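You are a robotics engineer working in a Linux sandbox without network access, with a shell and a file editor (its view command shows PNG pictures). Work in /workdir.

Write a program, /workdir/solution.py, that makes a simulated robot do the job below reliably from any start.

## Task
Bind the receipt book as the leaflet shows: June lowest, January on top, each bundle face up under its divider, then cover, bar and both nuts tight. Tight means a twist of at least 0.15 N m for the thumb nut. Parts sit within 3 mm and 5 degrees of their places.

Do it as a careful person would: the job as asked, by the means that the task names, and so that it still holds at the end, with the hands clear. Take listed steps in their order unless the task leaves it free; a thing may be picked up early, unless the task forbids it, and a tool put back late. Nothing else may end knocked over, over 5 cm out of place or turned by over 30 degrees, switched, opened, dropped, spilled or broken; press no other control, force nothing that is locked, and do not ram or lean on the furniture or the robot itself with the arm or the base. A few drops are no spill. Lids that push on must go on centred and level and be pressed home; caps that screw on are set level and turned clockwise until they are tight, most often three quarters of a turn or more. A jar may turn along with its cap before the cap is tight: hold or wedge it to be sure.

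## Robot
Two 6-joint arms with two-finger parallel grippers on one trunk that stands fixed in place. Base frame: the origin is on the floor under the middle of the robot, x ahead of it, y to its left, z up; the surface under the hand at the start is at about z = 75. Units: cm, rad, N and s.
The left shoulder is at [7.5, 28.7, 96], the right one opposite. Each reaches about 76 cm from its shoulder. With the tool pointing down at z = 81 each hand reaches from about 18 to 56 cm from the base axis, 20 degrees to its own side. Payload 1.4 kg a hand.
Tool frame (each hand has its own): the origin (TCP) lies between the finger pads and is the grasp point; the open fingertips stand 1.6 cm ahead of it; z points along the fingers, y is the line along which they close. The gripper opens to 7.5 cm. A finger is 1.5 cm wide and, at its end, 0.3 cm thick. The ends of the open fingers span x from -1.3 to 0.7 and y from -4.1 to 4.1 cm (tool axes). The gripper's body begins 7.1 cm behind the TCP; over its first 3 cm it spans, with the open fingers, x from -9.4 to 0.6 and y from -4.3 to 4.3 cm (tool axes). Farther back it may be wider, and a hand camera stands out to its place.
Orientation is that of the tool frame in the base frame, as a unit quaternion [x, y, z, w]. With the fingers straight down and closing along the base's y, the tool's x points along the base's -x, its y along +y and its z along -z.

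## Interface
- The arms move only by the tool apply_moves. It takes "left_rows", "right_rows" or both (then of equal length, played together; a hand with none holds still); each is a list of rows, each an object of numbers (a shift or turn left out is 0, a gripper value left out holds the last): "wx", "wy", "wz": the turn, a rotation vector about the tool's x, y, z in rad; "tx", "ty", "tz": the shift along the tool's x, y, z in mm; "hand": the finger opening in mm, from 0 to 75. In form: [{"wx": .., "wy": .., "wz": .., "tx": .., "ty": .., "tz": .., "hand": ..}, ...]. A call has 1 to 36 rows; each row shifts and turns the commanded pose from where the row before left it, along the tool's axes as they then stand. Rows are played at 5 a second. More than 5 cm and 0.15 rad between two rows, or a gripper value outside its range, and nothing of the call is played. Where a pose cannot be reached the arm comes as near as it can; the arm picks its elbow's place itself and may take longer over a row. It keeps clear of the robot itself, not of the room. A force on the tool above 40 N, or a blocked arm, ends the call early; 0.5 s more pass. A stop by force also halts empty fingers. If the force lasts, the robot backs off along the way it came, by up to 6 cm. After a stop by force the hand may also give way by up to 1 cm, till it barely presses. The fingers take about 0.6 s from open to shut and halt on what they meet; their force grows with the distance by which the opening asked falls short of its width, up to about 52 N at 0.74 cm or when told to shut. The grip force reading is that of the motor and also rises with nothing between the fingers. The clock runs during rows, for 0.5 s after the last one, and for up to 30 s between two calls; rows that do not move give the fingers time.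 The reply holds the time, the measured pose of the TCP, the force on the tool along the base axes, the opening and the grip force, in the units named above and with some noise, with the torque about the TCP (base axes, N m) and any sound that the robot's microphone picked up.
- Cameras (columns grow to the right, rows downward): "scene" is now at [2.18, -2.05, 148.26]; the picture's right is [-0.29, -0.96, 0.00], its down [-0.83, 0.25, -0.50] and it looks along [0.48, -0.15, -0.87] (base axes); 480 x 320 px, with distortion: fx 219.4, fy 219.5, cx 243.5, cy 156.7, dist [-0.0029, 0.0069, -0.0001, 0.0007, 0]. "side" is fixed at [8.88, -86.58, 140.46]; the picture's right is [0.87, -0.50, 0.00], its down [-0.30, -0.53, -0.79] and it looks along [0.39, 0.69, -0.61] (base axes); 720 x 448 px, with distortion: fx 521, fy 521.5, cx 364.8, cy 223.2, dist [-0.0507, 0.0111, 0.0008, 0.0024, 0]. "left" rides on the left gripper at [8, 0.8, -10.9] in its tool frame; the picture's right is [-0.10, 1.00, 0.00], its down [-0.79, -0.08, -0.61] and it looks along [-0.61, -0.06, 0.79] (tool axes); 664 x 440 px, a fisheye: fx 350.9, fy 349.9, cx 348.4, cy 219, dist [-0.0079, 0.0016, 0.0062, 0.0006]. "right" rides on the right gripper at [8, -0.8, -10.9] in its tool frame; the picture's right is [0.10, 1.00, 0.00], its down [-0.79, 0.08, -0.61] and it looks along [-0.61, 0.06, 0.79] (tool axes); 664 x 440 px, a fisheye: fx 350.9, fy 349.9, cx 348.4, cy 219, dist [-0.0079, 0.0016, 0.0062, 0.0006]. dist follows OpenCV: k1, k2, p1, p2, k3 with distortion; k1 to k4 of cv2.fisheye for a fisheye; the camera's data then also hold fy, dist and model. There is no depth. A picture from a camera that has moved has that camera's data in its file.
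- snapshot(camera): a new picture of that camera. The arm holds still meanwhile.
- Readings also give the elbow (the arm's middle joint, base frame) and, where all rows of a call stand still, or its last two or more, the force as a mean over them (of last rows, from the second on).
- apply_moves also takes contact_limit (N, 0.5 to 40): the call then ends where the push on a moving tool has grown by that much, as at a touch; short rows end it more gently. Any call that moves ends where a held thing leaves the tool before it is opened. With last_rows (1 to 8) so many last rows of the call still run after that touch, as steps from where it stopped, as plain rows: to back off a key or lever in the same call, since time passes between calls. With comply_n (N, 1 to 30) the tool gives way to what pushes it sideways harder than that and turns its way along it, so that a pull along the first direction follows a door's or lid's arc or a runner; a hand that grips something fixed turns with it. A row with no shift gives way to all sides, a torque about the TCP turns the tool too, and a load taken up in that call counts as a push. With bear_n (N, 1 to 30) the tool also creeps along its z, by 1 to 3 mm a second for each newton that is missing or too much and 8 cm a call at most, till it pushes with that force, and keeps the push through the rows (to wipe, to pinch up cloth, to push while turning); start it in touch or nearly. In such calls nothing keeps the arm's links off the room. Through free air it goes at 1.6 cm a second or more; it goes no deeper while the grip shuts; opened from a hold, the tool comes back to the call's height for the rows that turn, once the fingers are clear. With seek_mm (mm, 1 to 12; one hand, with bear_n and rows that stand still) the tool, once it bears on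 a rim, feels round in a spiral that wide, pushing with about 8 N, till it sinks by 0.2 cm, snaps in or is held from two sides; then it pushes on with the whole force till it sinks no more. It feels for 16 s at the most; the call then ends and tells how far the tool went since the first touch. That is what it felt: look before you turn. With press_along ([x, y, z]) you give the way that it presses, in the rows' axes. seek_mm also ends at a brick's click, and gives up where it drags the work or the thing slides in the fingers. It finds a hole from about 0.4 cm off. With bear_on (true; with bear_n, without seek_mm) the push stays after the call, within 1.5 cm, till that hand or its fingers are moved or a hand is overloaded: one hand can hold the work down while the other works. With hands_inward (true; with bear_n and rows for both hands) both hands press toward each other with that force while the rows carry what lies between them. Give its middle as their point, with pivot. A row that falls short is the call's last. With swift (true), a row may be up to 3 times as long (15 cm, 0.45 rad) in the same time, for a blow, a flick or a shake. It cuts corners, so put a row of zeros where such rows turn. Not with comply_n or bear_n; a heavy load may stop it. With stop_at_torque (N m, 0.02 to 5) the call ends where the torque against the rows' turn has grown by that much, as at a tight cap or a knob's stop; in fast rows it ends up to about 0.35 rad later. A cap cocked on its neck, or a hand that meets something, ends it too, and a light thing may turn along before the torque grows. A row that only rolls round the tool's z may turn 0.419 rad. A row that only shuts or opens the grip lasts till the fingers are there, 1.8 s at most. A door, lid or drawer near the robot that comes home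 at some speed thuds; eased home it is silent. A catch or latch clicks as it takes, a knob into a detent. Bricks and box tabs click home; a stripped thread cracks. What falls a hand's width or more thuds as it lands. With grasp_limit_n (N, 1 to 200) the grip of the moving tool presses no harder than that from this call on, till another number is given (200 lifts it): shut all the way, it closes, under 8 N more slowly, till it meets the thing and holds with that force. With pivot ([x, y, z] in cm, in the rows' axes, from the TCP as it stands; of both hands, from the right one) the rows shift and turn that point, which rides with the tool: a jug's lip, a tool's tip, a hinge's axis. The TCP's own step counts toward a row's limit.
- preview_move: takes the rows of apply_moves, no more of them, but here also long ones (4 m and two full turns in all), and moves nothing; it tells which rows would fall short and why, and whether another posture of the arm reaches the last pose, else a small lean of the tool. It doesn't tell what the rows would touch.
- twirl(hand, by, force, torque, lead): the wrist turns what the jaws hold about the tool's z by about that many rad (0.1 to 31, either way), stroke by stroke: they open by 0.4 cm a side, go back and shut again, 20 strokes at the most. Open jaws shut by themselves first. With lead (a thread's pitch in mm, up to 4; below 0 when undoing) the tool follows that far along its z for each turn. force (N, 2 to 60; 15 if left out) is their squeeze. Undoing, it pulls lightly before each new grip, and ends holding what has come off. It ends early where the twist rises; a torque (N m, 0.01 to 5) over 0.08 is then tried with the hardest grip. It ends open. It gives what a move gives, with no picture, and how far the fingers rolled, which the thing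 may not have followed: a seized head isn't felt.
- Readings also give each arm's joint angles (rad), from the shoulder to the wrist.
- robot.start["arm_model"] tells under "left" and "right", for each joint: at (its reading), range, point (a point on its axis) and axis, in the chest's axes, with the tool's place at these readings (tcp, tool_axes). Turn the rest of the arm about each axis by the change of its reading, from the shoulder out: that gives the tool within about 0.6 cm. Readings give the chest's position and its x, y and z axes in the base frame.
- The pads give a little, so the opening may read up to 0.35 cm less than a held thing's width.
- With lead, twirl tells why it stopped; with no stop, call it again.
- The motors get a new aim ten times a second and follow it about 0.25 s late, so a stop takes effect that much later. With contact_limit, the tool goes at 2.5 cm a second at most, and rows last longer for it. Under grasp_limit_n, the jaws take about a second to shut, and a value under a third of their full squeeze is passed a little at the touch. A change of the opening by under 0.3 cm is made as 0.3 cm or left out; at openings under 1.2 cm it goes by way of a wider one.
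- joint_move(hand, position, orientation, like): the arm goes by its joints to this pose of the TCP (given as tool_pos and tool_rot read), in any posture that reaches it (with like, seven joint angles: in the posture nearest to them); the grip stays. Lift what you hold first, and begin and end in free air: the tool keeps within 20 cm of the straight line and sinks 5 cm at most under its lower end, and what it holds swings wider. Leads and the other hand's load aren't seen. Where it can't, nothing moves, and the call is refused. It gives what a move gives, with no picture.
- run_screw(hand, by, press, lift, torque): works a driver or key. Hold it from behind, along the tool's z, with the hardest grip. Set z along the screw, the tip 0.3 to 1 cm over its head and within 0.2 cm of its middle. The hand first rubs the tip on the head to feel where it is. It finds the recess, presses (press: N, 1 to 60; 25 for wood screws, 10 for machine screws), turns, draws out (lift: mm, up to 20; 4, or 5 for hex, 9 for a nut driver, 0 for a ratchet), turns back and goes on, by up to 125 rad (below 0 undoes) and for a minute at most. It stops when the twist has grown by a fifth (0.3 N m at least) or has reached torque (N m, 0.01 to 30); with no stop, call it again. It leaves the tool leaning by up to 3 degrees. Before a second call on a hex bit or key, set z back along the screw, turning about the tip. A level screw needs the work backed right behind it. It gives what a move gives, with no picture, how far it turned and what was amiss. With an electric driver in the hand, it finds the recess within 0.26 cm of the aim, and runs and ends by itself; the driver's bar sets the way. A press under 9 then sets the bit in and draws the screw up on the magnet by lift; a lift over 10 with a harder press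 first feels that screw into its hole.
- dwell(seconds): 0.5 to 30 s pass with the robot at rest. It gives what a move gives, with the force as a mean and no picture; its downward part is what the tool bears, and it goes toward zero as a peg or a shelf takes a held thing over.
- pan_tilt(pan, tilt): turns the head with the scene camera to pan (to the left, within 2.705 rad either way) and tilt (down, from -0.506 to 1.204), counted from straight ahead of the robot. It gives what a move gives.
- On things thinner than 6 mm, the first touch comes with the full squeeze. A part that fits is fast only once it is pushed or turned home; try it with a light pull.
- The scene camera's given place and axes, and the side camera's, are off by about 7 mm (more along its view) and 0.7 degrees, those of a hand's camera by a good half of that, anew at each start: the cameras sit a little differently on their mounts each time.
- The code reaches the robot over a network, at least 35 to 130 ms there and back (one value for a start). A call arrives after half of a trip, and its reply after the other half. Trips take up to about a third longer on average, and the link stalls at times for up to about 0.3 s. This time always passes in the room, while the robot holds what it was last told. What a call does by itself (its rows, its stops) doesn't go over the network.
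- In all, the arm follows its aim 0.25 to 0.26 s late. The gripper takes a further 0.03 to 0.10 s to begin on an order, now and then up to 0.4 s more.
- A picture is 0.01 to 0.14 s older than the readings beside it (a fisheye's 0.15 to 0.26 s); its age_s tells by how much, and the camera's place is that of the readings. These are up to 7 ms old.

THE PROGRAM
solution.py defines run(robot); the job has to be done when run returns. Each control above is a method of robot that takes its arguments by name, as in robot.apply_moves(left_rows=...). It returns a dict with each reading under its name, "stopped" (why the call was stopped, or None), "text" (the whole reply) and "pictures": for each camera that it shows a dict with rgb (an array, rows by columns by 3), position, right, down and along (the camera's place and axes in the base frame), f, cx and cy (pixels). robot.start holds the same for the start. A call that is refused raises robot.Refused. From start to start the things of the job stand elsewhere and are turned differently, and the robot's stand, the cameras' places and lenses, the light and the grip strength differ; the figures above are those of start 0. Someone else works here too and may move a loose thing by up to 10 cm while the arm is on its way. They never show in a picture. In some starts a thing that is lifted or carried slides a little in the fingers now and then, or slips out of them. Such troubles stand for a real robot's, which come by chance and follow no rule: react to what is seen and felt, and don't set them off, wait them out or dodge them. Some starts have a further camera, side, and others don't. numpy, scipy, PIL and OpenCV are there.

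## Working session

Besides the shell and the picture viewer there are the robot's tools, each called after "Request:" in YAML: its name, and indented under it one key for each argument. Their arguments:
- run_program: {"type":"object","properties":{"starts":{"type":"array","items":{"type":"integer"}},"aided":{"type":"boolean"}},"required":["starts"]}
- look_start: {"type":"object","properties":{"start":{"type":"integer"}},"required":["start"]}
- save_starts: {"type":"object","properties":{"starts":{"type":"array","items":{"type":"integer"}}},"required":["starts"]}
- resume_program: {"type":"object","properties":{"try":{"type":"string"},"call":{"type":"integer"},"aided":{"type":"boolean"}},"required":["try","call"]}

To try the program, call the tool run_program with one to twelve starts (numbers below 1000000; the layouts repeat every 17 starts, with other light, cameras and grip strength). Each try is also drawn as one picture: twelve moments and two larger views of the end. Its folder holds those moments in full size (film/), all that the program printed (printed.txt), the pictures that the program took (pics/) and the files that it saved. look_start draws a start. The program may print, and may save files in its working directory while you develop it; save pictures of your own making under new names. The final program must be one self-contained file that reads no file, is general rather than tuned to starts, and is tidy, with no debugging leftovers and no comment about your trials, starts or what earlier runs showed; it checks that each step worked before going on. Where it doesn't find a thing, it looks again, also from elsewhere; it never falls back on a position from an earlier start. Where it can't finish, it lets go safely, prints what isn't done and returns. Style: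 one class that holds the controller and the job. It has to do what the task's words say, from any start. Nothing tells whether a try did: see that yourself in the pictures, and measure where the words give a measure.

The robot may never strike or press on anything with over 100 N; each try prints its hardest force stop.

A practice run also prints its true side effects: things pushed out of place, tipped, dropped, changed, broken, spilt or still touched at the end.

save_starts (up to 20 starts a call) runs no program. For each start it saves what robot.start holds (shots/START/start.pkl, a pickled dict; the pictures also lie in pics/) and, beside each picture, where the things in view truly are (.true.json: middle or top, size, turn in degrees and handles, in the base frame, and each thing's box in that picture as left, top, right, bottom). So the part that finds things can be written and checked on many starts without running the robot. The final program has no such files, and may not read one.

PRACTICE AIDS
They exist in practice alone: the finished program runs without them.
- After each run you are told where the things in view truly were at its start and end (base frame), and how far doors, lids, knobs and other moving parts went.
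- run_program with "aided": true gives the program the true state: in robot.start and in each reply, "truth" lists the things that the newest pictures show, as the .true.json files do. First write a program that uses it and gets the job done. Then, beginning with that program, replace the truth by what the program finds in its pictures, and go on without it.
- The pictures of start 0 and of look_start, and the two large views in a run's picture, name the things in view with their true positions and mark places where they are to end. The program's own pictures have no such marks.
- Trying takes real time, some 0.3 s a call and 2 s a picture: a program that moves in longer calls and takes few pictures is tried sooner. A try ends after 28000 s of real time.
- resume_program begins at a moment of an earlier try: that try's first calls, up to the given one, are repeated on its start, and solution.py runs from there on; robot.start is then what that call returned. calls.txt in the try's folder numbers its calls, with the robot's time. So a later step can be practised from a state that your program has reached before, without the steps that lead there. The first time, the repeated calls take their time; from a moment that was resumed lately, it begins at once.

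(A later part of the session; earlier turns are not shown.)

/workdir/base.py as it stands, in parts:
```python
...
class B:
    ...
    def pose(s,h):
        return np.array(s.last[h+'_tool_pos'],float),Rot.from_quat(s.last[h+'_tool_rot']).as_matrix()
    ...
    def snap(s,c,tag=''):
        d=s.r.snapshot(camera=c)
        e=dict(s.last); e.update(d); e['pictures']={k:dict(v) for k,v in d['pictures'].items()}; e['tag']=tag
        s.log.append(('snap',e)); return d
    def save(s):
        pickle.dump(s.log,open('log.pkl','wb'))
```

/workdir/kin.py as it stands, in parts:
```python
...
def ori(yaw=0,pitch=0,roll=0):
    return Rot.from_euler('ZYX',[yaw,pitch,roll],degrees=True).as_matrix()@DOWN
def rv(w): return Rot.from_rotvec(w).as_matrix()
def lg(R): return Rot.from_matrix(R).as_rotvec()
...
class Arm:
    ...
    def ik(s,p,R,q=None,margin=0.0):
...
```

View /workdir/v/a.png

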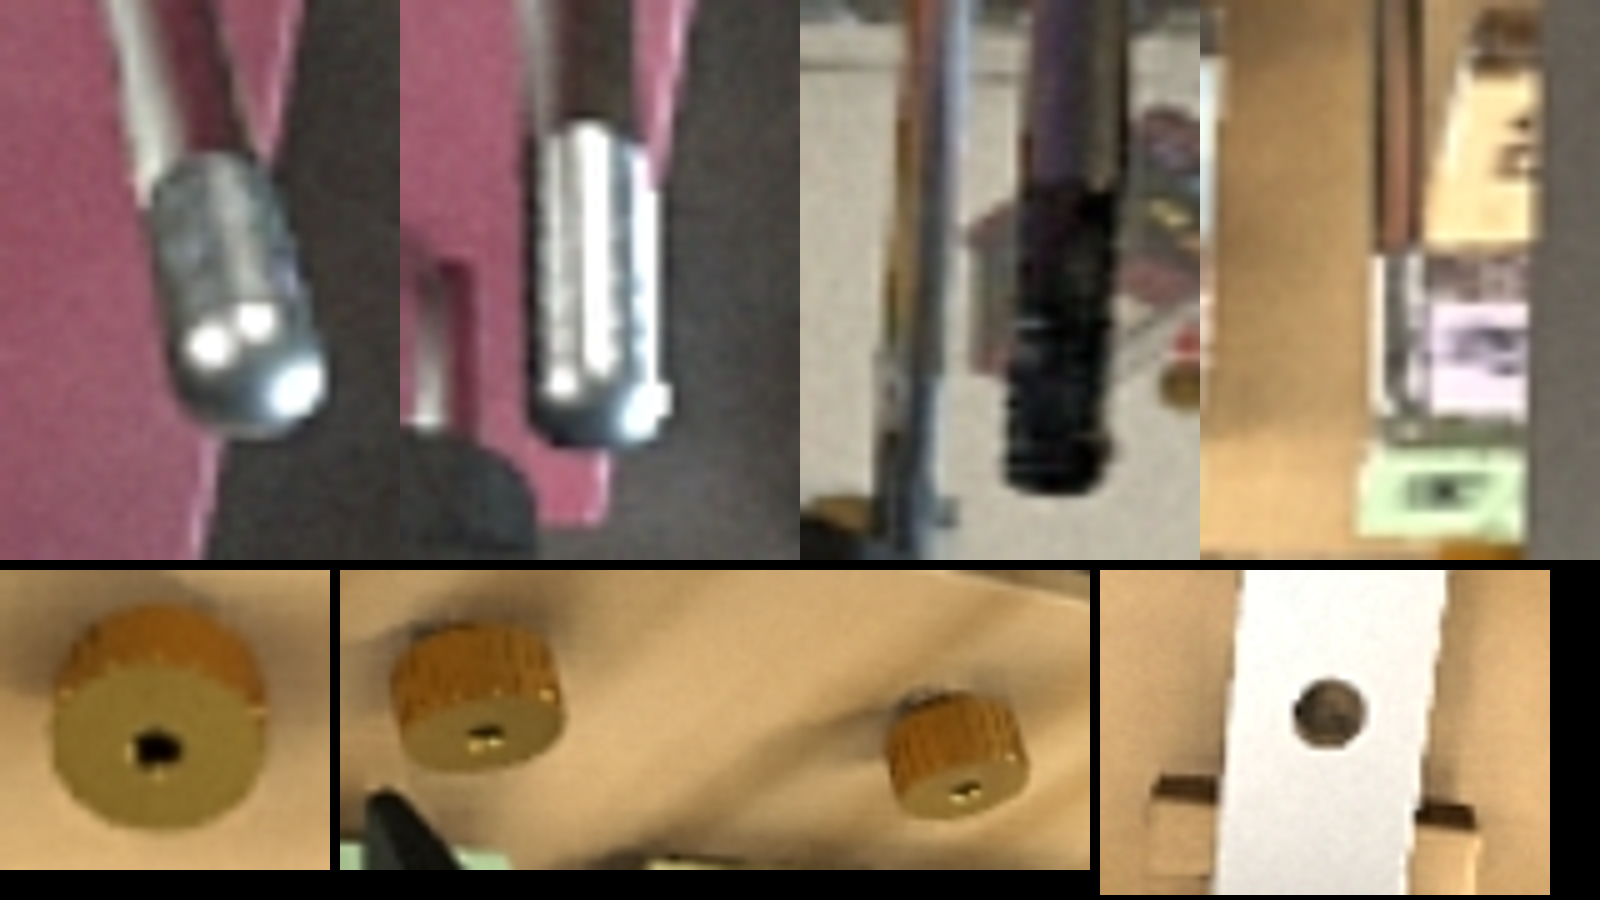

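View /workdir/runs/003_start7/film.png

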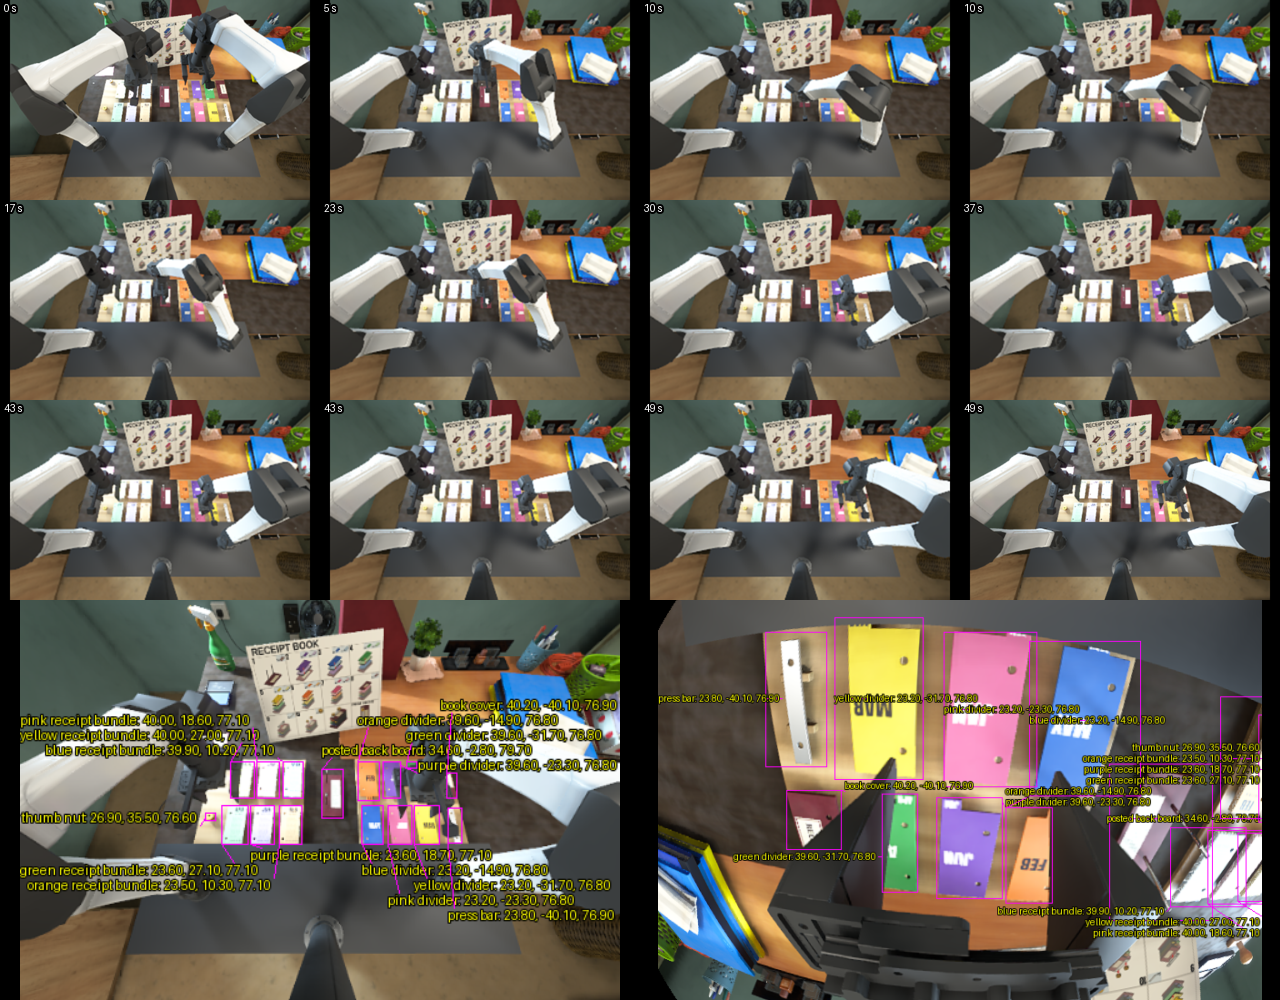

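```bash
cd /workdir
cat kin.py base.py > solution.py; cat >> solution.py <<'E'
def run(robot):
    b=B(robot); rng=np.random.default_rng(1)
    A={h:Arm(robot.start,h) for h in('left','right')}
    bx,by,_=[t for t in robot.start['truth'] if 'board' in t['name']][0]['centre']
    def go(h,p,R,**k):
        b.go(h,p,R,show=False,**k)
        if any('reach' in k for k in b.last) or b.last['stopped']:
            print('short',p); b.cmd[h]=b.pose(h); b.log.append(('reset',h))
    go('left',[25,30,97],ori()); go('right',[25,-30,97],ori())
    go('left',[14,52,97],ori(70)); go('right',[14,-52,97],ori(-70)); b.snap('scene','scene')
    for h,sg in(('right',-1),('left',1)):
        go(h,[28,30*sg,95],ori())
        n=0
        while n<36:
            p=np.array([bx+rng.uniform(-12,4),by+sg*rng.uniform(-3,33),rng.uniform(81,93)])
            if abs(p[1]-by)<10: p[2]=max(p[2],89)
            R=ori(rng.uniform(-35,35),rng.uniform(-25,5),rng.uniform(-10,10))
            if A[h].ik(p,R,margin=0.1)[1]>0.01 or (p+R@[8,0,-11])[0]<19: continue
            c=b.cmd[h][0]
            if min(c[2],p[2])<88 and (abs(c[1]-by)<12 or abs(p[1]-by)<12):
                go(h,[(c[0]+p[0])/2-2,(c[1]+p[1])/2,91],ori(0,-10))
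            go(h,p,R,still=1); b.snap(h,'rand'); n+=1
        p=np.array([bx-6,by+sg*9,86.]); R=ori(0,-10)
        go(h,p+[0,0,5],R); go(h,p,R,still=1); b.snap(h,'st')
        for ax in range(3):
            for k in [2,4,6,8,6,4,2,0,-2,-4,-6,-8,-6,-4,-2,0]:
                go(h,p+np.eye(3)[ax]*k*0.1,R,still=1); b.snap(h,'st%d'%ax)
        go(h,[28,30*sg,95],ori()); go(h,[14,52*sg,97],ori(70*sg))
    b.save()
E
```

```text
(no output)
```

Request:
run_program:
  starts: [2,3,16]
  aided: true

```text
start 2: the program ran to its end; ended at 325 s after 381 calls; force stops 0; side effects: none; picture: runs/004_start2/film.png
truly, at the start (base frame, cm): posted back board middle [40.5, -7.0, 79.7], turned -90.0 degrees; purple receipt bundle middle [28.0, 13.9, 77.1], turned -90.0 degrees; purple divider middle [44.6, -28.3, 76.8], turned -90.0 degrees; blue receipt bundle middle [44.4, 5.4, 77.1], turned -90.0 degrees; blue divider middle [28.2, -19.9, 76.8], turned -90.0 degrees; green receipt bundle middle [28.0, 22.3, 77.1], turned -90.0 degrees; green divider middle [44.6, -36.7, 76.8], turned -90.0 degrees; yellow receipt bundle middle [44.4, 22.2, 77.1], turned -90.0 degrees; yellow divider middle [28.2, -36.7, 76.8], turned -90.0 degrees; orange receipt bundle middle [28.0, 5.5, 77.1], turned -90.0 degrees; orange divider middle [44.6, -19.9, 76.8], turned -90.0 degrees; pink receipt bundle middle [44.4, 13.8, 77.1], turned -90.0 degrees; pink divider middle [28.2, -28.3, 76.8], turned -90.0 degrees; book cover middle [45.2, -45.1, 76.9], turned -90.0 degrees; press bar middle [28.8, -45.1, 76.9], turned -90.0 degrees; thumb nut middle [31.3, 30.7, 76.6], turned -90.0 degrees
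truly, at the end (base frame, cm): posted back board middle [40.5, -7.0, 79.7], turned -90.0 degrees; purple receipt bundle middle [28.0, 13.9, 77.1], turned -90.0 degrees; purple divider middle [44.6, -28.3, 76.8], turned -90.0 degrees; blue receipt bundle middle [44.4, 5.4, 77.1], turned -90.0 degrees; blue divider middle [28.2, -19.9, 76.8], turned -90.0 degrees; green receipt bundle middle [28.0, 22.3, 77.1], turned -90.0 degrees; green divider middle [44.6, -36.7, 76.8], turned -90.0 degrees; yellow receipt bundle middle [44.4, 22.2, 77.1], turned -90.0 degrees; yellow divider middle [28.2, -36.7, 76.8], turned -90.0 degrees; orange receipt bundle middle [28.0, 5.5, 77.1], turned -90.0 degrees; orange divider middle [44.6, -19.9, 76.8], turned -90.0 degrees; pink receipt bundle middle [44.4, 13.8, 77.1], turned -90.0 degrees; pink divider middle [28.2, -28.3, 76.8], turned -90.0 degrees; book cover middle [45.2, -45.1, 76.9], turned -90.0 degrees; press bar middle [28.8, -45.1, 76.9], turned -90.0 degrees; thumb nut middle [31.3, 30.7, 76.6], turned -90.0 degrees

start 3: the program ran to its end; ended at 321 s after 380 calls; force stops 0; side effects: none; picture: runs/004_start3/film.png
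truly, at the start (base frame, cm): posted back board middle [45.5, -7.0, 79.7], turned -90.0 degrees; purple receipt bundle middle [33.8, 14.3, 77.1], turned -90.0 degrees; purple divider middle [49.6, -28.3, 76.8], turned -90.0 degrees; blue receipt bundle middle [50.2, 5.9, 77.1], turned -90.0 degrees; blue divider middle [33.2, -19.9, 76.8], turned -90.0 degrees; green receipt bundle middle [33.8, 22.7, 77.1], turned -90.0 degrees; green divider middle [49.6, -36.7, 76.8], turned -90.0 degrees; yellow receipt bundle middle [50.2, 22.7, 77.1], turned -90.0 degrees; yellow divider middle [33.2, -36.7, 76.8], turned -90.0 degrees; orange receipt bundle middle [33.8, 5.9, 77.1], turned -90.0 degrees; orange divider middle [49.6, -19.9, 76.8], turned -90.0 degrees; pink receipt bundle middle [50.2, 14.3, 77.1], turned -90.0 degrees; pink divider middle [33.2, -28.3, 76.8], turned -90.0 degrees; book cover middle [50.2, -45.1, 76.9], turned -90.0 degrees; press bar middle [33.8, -45.1, 76.9], turned -90.0 degrees; thumb nut middle [37.0, 31.1, 76.6], turned -90.0 degrees
truly, at the end (base frame, cm): posted back board middle [45.5, -7.0, 79.7], turned -90.0 degrees; purple receipt bundle middle [33.8, 14.3, 77.1], turned -90.0 degrees; purple divider middle [49.6, -28.3, 76.8], turned -90.0 degrees; blue receipt bundle middle [50.2, 5.9, 77.1], turned -90.0 degrees; blue divider middle [33.2, -19.9, 76.8], turned -90.0 degrees; green receipt bundle middle [33.8, 22.7, 77.1], turned -90.0 degrees; green divider middle [49.6, -36.7, 76.8], turned -90.0 degrees; yellow receipt bundle middle [50.2, 22.7, 77.1], turned -90.0 degrees; yellow divider middle [33.2, -36.7, 76.8], turned -90.0 degrees; orange receipt bundle middle [33.8, 5.9, 77.1], turned -90.0 degrees; orange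 divider middle [49.6, -19.9, 76.8], turned -90.0 degrees; pink receipt bundle middle [50.2, 14.3, 77.1], turned -90.0 degrees; pink divider middle [33.2, -28.3, 76.8], turned -90.0 degrees; book cover middle [50.2, -45.1, 76.9], turned -90.0 degrees; press bar middle [33.8, -45.1, 76.9], turned -90.0 degrees; thumb nut middle [37.0, 31.1, 76.6], turned -90.0 degrees

start 16: the program ran to its end; ended at 315 s after 382 calls; force stops 0; side effects: none; picture: runs/004_start16/film.png
truly, at the start (base frame, cm): posted back board middle [45.5, 3.0, 79.7], turned -90.0 degrees; purple receipt bundle middle [33.5, 23.4, 77.1], turned -88.0 degrees; purple divider middle [49.6, -18.3, 76.8], turned -90.0 degrees; blue receipt bundle middle [50.2, 15.6, 77.1], turned -88.0 degrees; blue divider middle [33.2, -9.9, 76.8], turned -90.0 degrees; green receipt bundle middle [33.2, 31.8, 77.1], turned -88.0 degrees; green divider middle [49.6, -26.7, 76.8], turned -90.0 degrees; yellow receipt bundle middle [49.6, 32.4, 77.1], turned -88.0 degrees; yellow divider middle [33.2, -26.7, 76.8], turned -90.0 degrees; orange receipt bundle middle [33.8, 15.0, 77.1], turned -88.0 degrees; orange divider middle [49.6, -9.9, 76.8], turned -90.0 degrees; pink receipt bundle middle [49.9, 24.0, 77.1], turned -88.0 degrees; pink divider middle [33.2, -18.3, 76.8], turned -90.0 degrees; book cover middle [50.2, -35.1, 76.9], turned -90.0 degrees; press bar middle [33.8, -35.1, 76.9], turned -90.0 degrees; thumb nut middle [36.0, 40.3, 76.6], turned -88.0 degrees
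truly, at the end (base frame, cm): posted back board middle [45.5, 3.0, 79.7], turned -90.0 degrees; purple receipt bundle middle [33.5, 23.4, 77.1], turned -88.0 degrees; purple divider middle [49.6, -18.3, 76.8], turned -90.0 degrees; blue receipt bundle middle [50.2, 15.6, 77.1], turned -88.0 degrees; blue divider middle [33.2, -9.9, 76.8], turned -90.0 degrees; green receipt bundle middle [33.2, 31.8, 77.1], turned -88.0 degrees; green divider middle [49.6, -26.7, 76.8], turned -90.0 degrees; yellow receipt bundle middle [49.6, 32.4, 77.1], turned -88.0 degrees; yellow divider middle [33.2, -26.7, 76.8], turned -90.0 degrees; orange receipt bundle middle [33.8, 15.0, 77.1], turned -88.0 degrees; orange divider middle [49.6, -9.9, 76.8], turned -90.0 degrees; pink receipt bundle middle [49.9, 24.0, 77.1], turned -88.0 degrees; pink divider middle [33.2, -18.3, 76.8], turned -90.0 degrees; book cover middle [50.2, -35.1, 76.9], turned -90.0 degrees; press bar middle [33.8, -35.1, 76.9], turned -90.0 degrees; thumb nut middle [36.0, 40.3, 76.6], turned -88.0 degrees
```

```bash
cd /workdir; ls runs; df -h . | tail -1; du -sh runs
```

```text
002_start3
003_start7
004_start16
004_start2
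004_start3
/dev/vda        252G  2.2G   80G   3% /
727M	runs
```

```bash
cd /workdir
cat > tools/vis0.py <<'E'
import sys; sys.path.insert(0,'/workdir')
from kin import *
import cv2
class Cam:
    def __init__(s,pic):
        s.p=np.array(pic['position'],float); s.R=Rot.from_matrix(np.array([pic['right'],pic['down'],pic['along']]).T).as_matrix()
        s.f=np.array([pic['f'],pic.get('fy',pic['f'])]); s.c=np.array([pic['cx'],pic['cy']]); s.d=np.array(pic.get('dist',np.zeros(5))); s.fish=pic.get('model')=='fisheye'
        s.rgb=pic['rgb']; s.img=cv2.GaussianBlur(s.rgb.astype(np.float32),(0,0),0.6)
    def proj(s,P,p=None,R=None):
        X=(P-(s.p if p is None else p))@(s.R if R is None else R)
        x,y,z=X[...,0],X[...,1],X[...,2]; d=s.d
        if s.fish:
            r=np.hypot(x,y)+1e-9; t=np.arctan2(r,z); t2=t*t
            k=t*(1+t2*(d[0]+t2*(d[1]+t2*(d[2]+t2*d[3]))))/r; u,v=x*k,y*k
        else:
            z=np.maximum(z,1e-3); x=x/z;y=y/z;r2=x*x+y*y;k=1+r2*(d[0]+r2*(d[1]+r2*d[4]))
            u=x*k+2*d[2]*x*y+d[3]*(r2+2*x*x); v=y*k+d[2]*(r2+2*y*y)+2*d[3]*x*y
        return np.stack([u,v],-1)*s.f+s.c
    def inside(s,uv,m=2):
        h,w=s.rgb.shape[:2]; return (uv[...,0]>m)&(uv[...,0]<w-1-m)&(uv[...,1]>m)&(uv[...,1]<h-1-m)
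    def samp(s,uv,img=None):
        uv=uv.astype(np.float32); return cv2.remap(s.img if img is None else img,uv[...,0],uv[...,1],cv2.INTER_CUBIC,borderMode=cv2.BORDER_REPLICATE)
    def rect(s,x0,x1,y0,y1,z,res):
        X,Y=np.meshgrid(np.arange(x1,x0,-1/res),np.arange(y1,y0,-1/res),indexing='ij')
        uv=s.proj(np.stack([X,Y,X*0+z],-1)); return s.samp(uv,s.rgb)*s.inside(uv,0)[...,None].astype(np.uint8)
def seg(a,b,st=0.4):
    a=np.array(a,float);b=np.array(b,float);L=np.linalg.norm(b-a);n=max(1,int(L/st));t=(np.arange(n)+.5)/n
    return a+t[:,None]*(b-a),np.tile((b-a)/L,(n,1))
def outline(l,w,z=0,skip=()):
    c=[(-l/2,-w/2,z),(l/2,-w/2,z),(l/2,w/2,z),(-l/2,w/2,z)]
    S=[seg(c[i],c[(i+1)%4]) for i in range(4) if i not in skip]
    return np.vstack([a for a,b in S]),np.vstack([b for a,b in S])
def search(cam,P,T,rad):
    uv=cam.proj(P); t=cam.proj(P+0.01*T)-uv; t/=np.linalg.norm(t,axis=1)[:,None]+1e-12; n=np.c_[t[:,1],-t[:,0]]
    s=np.arange(-rad-1,rad+1.01,0.5)
    pr=sum(cam.samp(uv[:,None]+n[:,None]*s[None,:,None]+k*t[:,None]) for k in(-1,0,1))/3
    g=np.linalg.norm(pr[:,2:]-pr[:,:-2],axis=2); s=s[1:-1]
    k=np.argmax((g*np.exp(-0.5*(s/(rad*1.0))**2))[:,1:-1],1)+1; i=np.arange(len(k))
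    a,b,c=g[i,k-1],g[i,k],g[i,k+1]; off=s[k]+0.5*np.clip(0.5*(a-c)/np.minimum(a-2*b+c,-1e-6),-1,1)
    ok=cam.inside(uv,rad)&(b>10)
    return uv+n*off[:,None],n,ok
E
cat > tools/an1.py <<'E'
from vis0 import *
from scipy.optimize import least_squares
run=sys.argv[1]
L=pickle.load(open(run+'/log.pkl','rb')); st=L[0][1]
P=[];T=[];ID=[];names=[]
for t in st['truth']:
    n=t['name']; c=np.array(t['centre']); R=rv([0,0,np.radians(t['yaw']+90)])
    if 'divider' in n: o=outline(13.2,5.8,skip=(3,)); c=c+[0.6,0,0]; c[2]=76.9
    elif 'bundle' in n: o=outline(13.2,5.8); c[2]=77.6
    elif 'cover' in n: o=outline(13.6,6.0); c[2]=77.1
    else: continue
    P.append(o[0]@R.T+c);T.append(o[1]@R.T);ID+=[len(names)]*len(o[0]);names.append(n)
P=np.vstack(P);T=np.vstack(T);ID=np.array(ID)
out=[]
for h in('right','left'):
    S=[d for t,d in L if t=='snap' and h in d['pictures']]
    sd=np.std([d['pictures'][h]['rgb'].max(2) for d in S[:36]],0); mean=np.mean([d['pictures'][h]['rgb'].astype(np.float32).std(2) for d in S[:36]],0)
    mask=cv2.dilate((cv2.GaussianBlur(mean,(0,0),2)<6).astype(np.uint8),np.ones((15,15)))>0; mask[:150]=0
    w0=np.zeros(3); t0=np.zeros(3)
    for k,d in enumerate(S):
        cam=Cam(d['pictures'][h]); p0,R0=cam.p.copy(),cam.R.copy()
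        def vis(uv):
            ok=cam.inside(uv); q=np.clip(uv.round().astype(int),0,[663,439]); return ok&~mask[q[...,1],q[...,0]]
        if k<37:
            im=cv2.GaussianBlur(cam.img,(0,0),3); gx=cv2.Sobel(im,-1,1,0); gy=cv2.Sobel(im,-1,0,1)
            best=(-1,); rr=np.radians(np.arange(-8,8.1,1)) if k==0 else np.radians(np.arange(-3,3.1,.75))
            for a in rr:
              for b in rr:
                for c in rr[::2]:
                    w=w0+[a,b,c]; R=R0@rv(w); uv=cam.proj(P[::3],p0+R0@t0,R); t=cam.proj(P[::3]+.01*T[::3],p0+R0@t0,R)-uv; t/=np.linalg.norm(t,axis=1)[:,None]
                    v=vis(uv); q=uv[v].round().astype(int); t=t[v]
                    sc=np.minimum(np.linalg.norm(gx[q[:,1],q[:,0]]*t[:,1:]-gy[q[:,1],q[:,0]]*t[:,:1],axis=1),100).sum()/(v.sum()+20)
                    if sc>best[0]: best=(sc,w)
            w=best[1]; cam.R=R0@rv(w); cam.p=p0+R0@t0
        else: cam.R=R0@rv(wl); cam.p=p0+R0@tl
        for rad in(12,8,5,3,2,2):
            m,n,ok=search(cam,P,T,rad); ok&=vis(m)&(np.linalg.norm(P-cam.p,axis=1)<45)
            f=lambda x:((cam.proj(P[ok],cam.p+x[:3],cam.R@rv(x[3:]))-m[ok])*n[ok]).sum(1)
            r=least_squares(f,np.zeros(6),loss='cauchy',f_scale=rad/4,x_scale=[1,1,1,.05,.05,.05],max_nfev=10); cam.p=cam.p+r.x[:3]; cam.R=cam.R@rv(r.x[3:])
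        wl=lg(R0.T@cam.R); tl=R0.T@(cam.p-p0); e=np.median(np.abs(r.fun))
        if e<0.6: w0=wl if k==0 else .7*w0+.3*wl; t0=tl if k==0 else .7*t0+.3*tl
        out.append(dict(h=h,k=k,tag=d['tag'],p0=p0,R0=R0,p=cam.p,R=cam.R,e=e,n=ok.sum(),q=np.array(d[h+'_joint angles'])[J],cmd=d['cmd'],tp=np.array(d[h+'_tool_pos']),tr=d[h+'_tool_rot'],F=d[h+'_force'],obs=(P[ok],m[ok],n[ok],ID[ok])))
        if k<12 and len(sys.argv)>2: print(h,k,ok.sum(),'%.2f'%e,np.degrees(lg(cam.R@R0.T)).round(2),(cam.p-p0).round(2),out[-1]['q'].round(2))
pickle.dump(out,open(run+'/poses.pkl','wb'))
E
cd tools; export OMP_NUM_THREADS=1; (python3 an1.py ../runs/004_start2; python3 an1.py ../runs/004_start16) & time python3 an1.py ../runs/004_start3 v; wait
```

```text
Traceback (most recent call last):
  File "/workdir/tools/an1.py", line 42, in <module>
    out.append(dict(h=h,k=k,tag=d['tag'],p0=p0,R0=R0,p=cam.p,R=cam.R,e=e,n=ok.sum(),q=np.array(d[h+'_joint angles'])[J],cmd=d['cmd'],tp=np.array(d[h+'_tool_pos']),tr=d[h+'_tool_rot'],F=d[h+'_force'],obs=(P[ok],m[ok],n[ok],ID[ok])))
                                                                                                                            ~^^^^^^^
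KeyError: 'cmd'
Traceback (most recent call last):
  File "/workdir/tools/an1.py", line 42, in <module>
    out.append(dict(h=h,k=k,tag=d['tag'],p0=p0,R0=R0,p=cam.p,R=cam.R,e=e,n=ok.sum(),q=np.array(d[h+'_joint angles'])[J],cmd=d['cmd'],tp=np.array(d[h+'_tool_pos']),tr=d[h+'_tool_rot'],F=d[h+'_force'],obs=(P[ok],m[ok],n[ok],ID[ok])))
                                                                                                                            ~^^^^^^^
KeyError: 'cmd'

real	0m2.026s
user	0m1.503s
sys	0m0.389s
Traceback (most recent call last):
  File "/workdir/tools/an1.py", line 42, in <module>
    out.append(dict(h=h,k=k,tag=d['tag'],p0=p0,R0=R0,p=cam.p,R=cam.R,e=e,n=ok.sum(),q=np.array(d[h+'_joint angles'])[J],cmd=d['cmd'],tp=np.array(d[h+'_tool_pos']),tr=d[h+'_tool_rot'],F=d[h+'_force'],obs=(P[ok],m[ok],n[ok],ID[ok])))
                                                                                                                            ~^^^^^^^
KeyError: 'cmd'
```

```bash
cd /workdir/tools; sed -i "s/    S=\[d for t,d in L if t=='snap' and h in d\['pictures'\]\]/    S=[dict(d,cmd=[e for u,e in L[:i] if u=='move'][-1]['cmd']) for i,(t,d) in enumerate(L) if t=='snap' and h in d['pictures']]/" an1.py; export OMP_NUM_THREADS=1; (python3 an1.py ../runs/004_start2; python3 an1.py ../runs/004_start16) & time python3 an1.py ../runs/004_start3 v; wait
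```

```text
right 0 456 0.14 [-0.53 -0.2   0.36] [ 0.11  0.18 -0.33] [-0.22  0.42  1.92  0.59  1.41 -0.74]
right 1 430 0.23 [-0.62 -0.56  0.4 ] [-0.04 -0.02 -0.53] [0.2  0.72 1.25 1.13 1.6  0.78]
right 2 411 0.22 [-0.49 -0.28  0.37] [ 0.12  0.09 -0.37] [-0.05  0.19  2.17  0.42  1.61  0.  ]
right 3 688 0.26 [-0.84 -0.59  0.17] [ 0.08  0.07 -0.47] [0.41 0.23 1.88 0.79 1.55 0.66]
right 4 312 0.29 [-0.75  0.09  0.2 ] [ 0.31  0.17 -0.32] [-0.06  0.47  1.66  0.64  1.48  0.2 ]
right 5 603 0.24 [-0.96 -0.65  0.16] [-0.    0.17 -0.47] [0.48 0.64 1.32 1.04 1.44 0.15]
right 6 451 0.24 [-0.69 -0.45  0.46] [ 0.01  0.11 -0.43] [0.13 0.16 2.12 0.72 1.54 0.65]
right 7 657 0.23 [-0.87 -0.58  0.16] [-0.04  0.06 -0.41] [0.37 0.51 1.44 1.   1.55 0.36]
right 8 509 0.17 [-0.61 -0.34  0.3 ] [ 0.05  0.13 -0.32] [-0.18  0.09  2.08  0.73  1.32 -0.52]
right 9 669 0.25 [-0.77 -0.71  0.35] [-0.16  0.19 -0.5 ] [0.62 0.65 1.23 1.29 1.57 0.18]
right 10 679 0.30 [-0.55 -0.78  0.2 ] [-0.09  0.08 -0.45] [0.66 0.78 1.1  1.29 1.64 0.4 ]
right 11 498 0.32 [-0.75 -0.42  0.24] [ 0.03  0.12 -0.28] [ 0.08  0.05  2.07  0.71  1.42 -0.46]
left 0 476 0.51 [ 1.54 -1.77 -0.93] [-0.15 -0.37  0.08] [0.59 0.36 2.02 0.48 1.7  0.82]
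left 1 674 0.31 [ 1.06 -2.19 -1.43] [-0.26 -0.59 -0.24] [0.89 0.82 1.02 1.31 1.83 0.95]
left 2 294 0.46 [ 1.53  0.6  -1.95] [ 0.43 -0.27 -0.11] [0.14 0.82 1.03 1.24 1.41 0.57]
left 3 608 0.49 [ 1.37 -1.85 -0.92] [-0.17 -0.41  0.01] [0.73 0.41 1.69 0.79 1.74 0.82]
left 4 603 0.30 [ 1.57 -2.28 -0.85] [-0.28 -0.59 -0.27] [0.77 0.79 1.03 1.11 1.58 0.95]
left 5 431 0.38 [ 1.85 -1.22 -0.7 ] [-0.18 -0.54  0.28] [0.38 0.33 2.09 0.28 1.53 0.22]
left 6 552 0.42 [ 1.63 -2.01 -1.19] [-0.15 -0.26 -0.07] [0.65 0.38 1.82 0.67 1.73 1.07]
left 7 560 0.50 [ 1.38 -2.03 -1.34] [-0.29 -0.37 -0.08] [0.68 0.43 1.82 0.67 1.7  1.1 ]
left 8 308 1.00 [-1.3  -3.51 -1.49] [-0.9   0.2   0.04] [ 0.35  0.83  1.25  0.88  1.41 -0.12]
left 9 319 0.29 [ 1.7  -1.59 -1.44] [-0.01 -0.5  -0.27] [0.41 0.88 1.22 1.12 1.69 0.79]
left 10 404 0.31 [ 1.8  -1.12 -0.64] [-0.38 -0.69  0.38] [ 0.44  0.46  1.9   0.36  1.68 -0.14]
left 11 328 0.19 [ 2.12 -0.73 -0.74] [-0.11 -0.53  0.22] [0.14 0.32 2.   0.41 1.64 0.41]
real	0m18.329s
user	0m17.822s
sys	0m0.301s
```

```bash
cd /workdir/tools; cat > an2.py <<'E'
from vis0 import *
np.set_printoptions(linewidth=200,suppress=True)
run=sys.argv[1]; h=sys.argv[2]
st=pickle.load(open('../shots/%s/start.pkl'%run.split('start')[1],'rb')); A=Arm(st,h)
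O=[o for o in pickle.load(open(run+'/poses.pkl','rb')) if o['h']==h]
# nominal mount
Ms=[(Rot.from_quat(o['tr']).as_matrix().T@(o['p0']-o['tp']),Rot.from_quat(o['tr']).as_matrix().T@o['R0']) for o in O]
mp=np.mean([m[0] for m in Ms],0); mR=Rot.from_matrix([m[1] for m in Ms]).mean().as_matrix(); print(mp.round(3),mR.round(4))
S=[o for o in O if o['tag'].startswith('st')]
ref=None
for o in S[:33]:
    Rr=o['R0']@mR.T; pr=o['p0']-Rr@mp; Rt=o['R']@mR.T; pt=o['p']-Rt@mp
    qc=A.ik(*o['cmd'],o['q'])[0]; qr=A.ik(pr,Rr,o['q'])[0]; qt=A.ik(pt,Rt,o['q'])[0]
    if ref is None: ref=(o['cmd'][0],pr,pt,qt-qr,qr)
    print(o['tag'],((o['cmd'][0]-ref[0])*10).round(0),'read',((pr-ref[1])*10).round(1),'true-read',((pt-ref[2]-pr+ref[1])*10).round(1),'lag mrad',((qc-qr)*1e3).round(0),'moved',((qr-ref[4])*1e3).round(0),'t-r',((qt-qr-ref[3])*1e3).round(0))
E
python3 an2.py ../runs/004_start3 right
```

```text
[  8.079  -0.792 -10.926] [[ 0.0981 -0.7865 -0.6097]
 [ 0.9952  0.0771  0.0606]
 [-0.0007 -0.6128  0.7903]]
st [0. 0. 0.] read [0. 0. 0.] true-read [0. 0. 0.] lag mrad [-5.  4.  7. -5. -3. -8.] moved [0. 0. 0. 0. 0. 0.] t-r [0. 0. 0. 0. 0. 0.]
st0 [2. 0. 0.] read [-0.2 -0.3 -1.4] true-read [-0.1  0.1  0. ] lag mrad [-7.  5. -1. -3. -3. -9.] moved [-0.  5. -1.  1.  0. -0.] t-r [ 0. -0.  1. -0. -0.  0.]
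st0 [4. 0. 0.] read [ 1.4 -0.4 -2.3] true-read [-0.2  0.1 -0. ] lag mrad [ -7.   5.  -5.   0.  -3. -10.] moved [-2. 11. -7.  1. -0. -2.] t-r [ 1. -0.  1. -0.  0.  0.]
st0 [6. 0. 0.] read [ 4.3 -0.7 -1.9] true-read [-0.1  0.2  0.1] lag mrad [-5.  6. -5.  3. -3. -9.] moved [ -6.  17. -17.   1.  -0.  -5.] t-r [ 1. -0. -0.  0.  0.  0.]
st0 [8. 0. 0.] read [ 7.1 -0.2 -1.5] true-read [-0.3 -0.  -0.2] lag mrad [-6.  5. -1.  2. -4. -9.] moved [ -7.  25. -31.   5.  -0.  -7.] t-r [ 0. -1.  2. -1.  0. -0.]
st0 [6. 0. 0.] read [ 5.8 -0.9 -2.6] true-read [-0.   0.2  0. ] lag mrad [-4. -1.  3.  1. -4. -6.] moved [ -7.  24. -25.   3.   0.  -8.] t-r [ 0.  0. -0.  0.  0.  1.]
st0 [4. 0. 0.] read [ 2.6 -1.2 -4.1] true-read [ 0.  -0.8 -0.3] lag mrad [-4. -6.  4. -3. -3. -5.] moved [ -5.  23. -16.   4.  -0.  -7.] t-r [-2.  0.  1. -0.  0.  0.]
st0 [2. 0. 0.] read [ 1.  -1.4 -3.9] true-read [ 0.3 -1.1 -0. ] lag mrad [-3. -6.  4. -3. -3. -3.] moved [-4. 16. -7.  1.  0. -7.] t-r [-3.  0.  0.  0.  0.  0.]
st0 [0. 0. 0.] read [-1.5 -2.1 -4.8] true-read [ 0.4 -1.2 -0. ] lag mrad [-2. -7.  2. -2. -3. -3.] moved [-3. 10.  5. -3.  0. -5.] t-r [-4.  0. -0.  1. -0.  0.]
st0 [-2.  0.  0.] read [-3.5 -1.5 -4.5] true-read [ 0.8 -1.2 -0. ] lag mrad [-3. -6.  2. -2. -2. -3.] moved [ 0.  3. 15. -6.  0. -2.] t-r [-4.  1. -1. -0.  0.  0.]
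st0 [-4.  0.  0.] read [-5.  -1.8 -3.6] true-read [ 0.5 -1.4 -0.4] lag mrad [-2. -6.  5. -6. -2. -2.] moved [ 1. -3. 21. -5.  0. -2.] t-r [-4.  1.  1. -2.  0. -0.]
st0 [-6.  0.  0.] read [-7.3 -1.2 -3.9] true-read [ 0.5 -1.1 -0.3] lag mrad [-4. -7.  6. -6. -2. -4.] moved [ 5. -9. 30. -8.  1.  2.] t-r [-4.  1. -0. -0. -1.  0.]
st0 [-8.  0.  0.] read [-9.1 -1.5 -4.3] true-read [ 0.5 -1.4 -0.1] lag mrad [-2. -8.  5. -4. -2. -3.] moved [  5. -14.  40. -12.   0.   3.] t-r [-4.  0.  0. -0.  0. -0.]
st0 [-6.  0.  0.] read [-8.8 -2.  -4.3] true-read [ 0.3 -0.9 -0.1] lag mrad [-3. -1. -4. -2. -2. -5.] moved [  4. -14.  39. -12.   0.   3.] t-r [-2.  0.  0. -0.  0.  0.]
st0 [-4.  0.  0.] read [-6.4 -1.4 -2.6] true-read [ 0.3 -0.6 -0.1] lag mrad [-4.  5. -6.  1. -2. -6.] moved [  3. -14.  32. -12.  -0.   2.] t-r [-2.  0.  0. -1.  0.  1.]
st0 [-2.  0.  0.] read [-3.7 -0.9 -1.8] true-read [ 0.2 -0.   0.1] lag mrad [-5.  6. -4.  1. -2. -8.] moved [  1.  -9.  21. -10.   0.   2.] t-r [-0. -0. -0. -0. -0.  0.]
st0 [0. 0. 0.] read [-1.4 -0.4 -2.1] true-read [-0.2  0.2 -0.1] lag mrad [-6.  4. -1.  1. -3. -9.] moved [ 1.  0.  9. -6.  1.  1.] t-r [ 1. -1.  2. -1. -0.  1.]
st1 [0. 2. 0.] read [-1.6  0.8 -1.6] true-read [ 0.2 -0.8 -0.1] lag mrad [-4.  7. -4.  1. -2. -5.] moved [ 4. -0.  7. -5.  0.  2.] t-r [-2. -0.  1. -0.  0.  0.]
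st1 [0. 4. 0.] read [-0.9  1.4 -1.8] true-read [ 0.6 -1.  -0.1] lag mrad [ 0.  7. -5.  3. -1. -0.] moved [ 4.  2.  4. -5.  1.  2.] t-r [-3.  1. -1. -0. -0.  0.]
st1 [0. 6. 0.] read [-0.4  3.4 -1.1] true-read [ 0.5 -1.4  0.1] lag mrad [ 1.  6. -2.  1. -1.  1.] moved [ 9.  6. -4. -1.  0.  6.] t-r [-4. -1.  1. -1. -0. -0.]
st1 [0. 8. 0.] read [-0.3  5.9 -1.5] true-read [ 0.7 -1.3 -0.1] lag mrad [ 0.  5. -1.  2.  0.  0.] moved [14. 10. -8. -0.  0. 11.] t-r [-4.  1. -1.  0.  0. -0.]
st1 [0. 6. 0.] read [ 0.2  5.3 -1.5] true-read [ 0.1 -0.7 -0.1] lag mrad [-3.  2.  4. -0. -1. -4.] moved [12. 10. -9. -0.  1. 10.] t-r [-2. -0.  1. -1. -0.  0.]
st1 [0. 4. 0.] read [-1.   4.  -3.2] true-read [-0.  -0.1  0.2] lag mrad [-6. -1.  1.  1. -1. -8.] moved [10. 11. -2. -3.  0. 10.] t-r [-0. -0. -0.  1. -0. -0.]
st1 [0. 2. 0.] read [-0.5  2.7 -3. ] true-read [-0.1  0.1 -0.1] lag mrad [-7. -4.  5. -1. -2. -9.] moved [ 7. 10. -2. -3.  0.  6.] t-r [ 0. -0.  0. -0.  0.  0.]
st1 [0. 0. 0.] read [-1.1 -0.2 -4. ] true-read [-0.2  0.3 -0.1] lag mrad [-6. -6.  5. -3. -3. -9.] moved [ 1. 10.  2. -3.  0.  1.] t-r [ 1.  0.  0. -0.  0.  1.]
st1 [ 0. -2.  0.] read [-2.1 -2.3 -4.5] true-read [-0.3 -0.  -0.1] lag mrad [ -7.  -6.   2.  -3.  -4. -10.] moved [-3.  7.  9. -4.  0. -3.] t-r [ 0. -0.  1. -1.  0.  0.]
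st1 [ 0. -4.  0.] read [-1.8 -4.7 -4.2] true-read [ 0.   0.3 -0.4] lag mrad [-6. -5.  2. -2. -4. -9.] moved [-9.  3. 13. -6.  0. -9.] t-r [ 1.  1. -0. -1.  0.  1.]
st1 [ 0. -6.  0.] read [-1.4 -6.6 -3.7] true-read [-0.3  0.1 -0.2] lag mrad [ -6.  -5.   4.  -4.  -5. -10.] moved [-14.   1.  15.  -6.   0. -13.] t-r [ 1. -0.  1. -1.  0.  1.]
st1 [ 0. -8.  0.] read [-1.5 -8.1 -3.9] true-read [-0.   0.  -0.2] lag mrad [ -8.  -6.   5.  -5.  -6. -10.] moved [-17.  -0.  17.  -6.  -0. -18.] t-r [ 0.  1. -0. -0.  1.  0.]
st1 [ 0. -6.  0.] read [-2.4 -7.8 -4.6] true-read [ 0.3 -0.5 -0.1] lag mrad [-4. -3. -2. -1. -5. -5.] moved [-16.  -1.  21.  -9.   0. -18.] t-r [-1.  1. -0. -0.  1.  0.]
st1 [ 0. -4.  0.] read [-2.5 -7.  -4.5] true-read [ 0.4 -1.2 -0.1] lag mrad [-2. -1. -5. -0. -5. -2.] moved [-13.  -0.  20.  -8.   0. -16.] t-r [-3.  1. -0.  0.  0.  0.]
st1 [ 0. -2.  0.] read [-1.3 -5.1 -3.1] true-read [ 0.5 -1.6 -0.3] lag mrad [-0.  1. -2.  0. -4. -0.] moved [-10.  -0.  14.  -7.   1. -13.] t-r [-4.  0.  1. -2.  0. -1.]
st1 [0. 0. 0.] read [-0.7 -2.8 -2.2] true-read [ 0.7 -1.5  0. ] lag mrad [ 0.  4. -2.  1. -3.  1.] moved [-5.  0.  9. -6.  0. -8.] t-r [-4. -0.  0. -1.  0. -1.]
```

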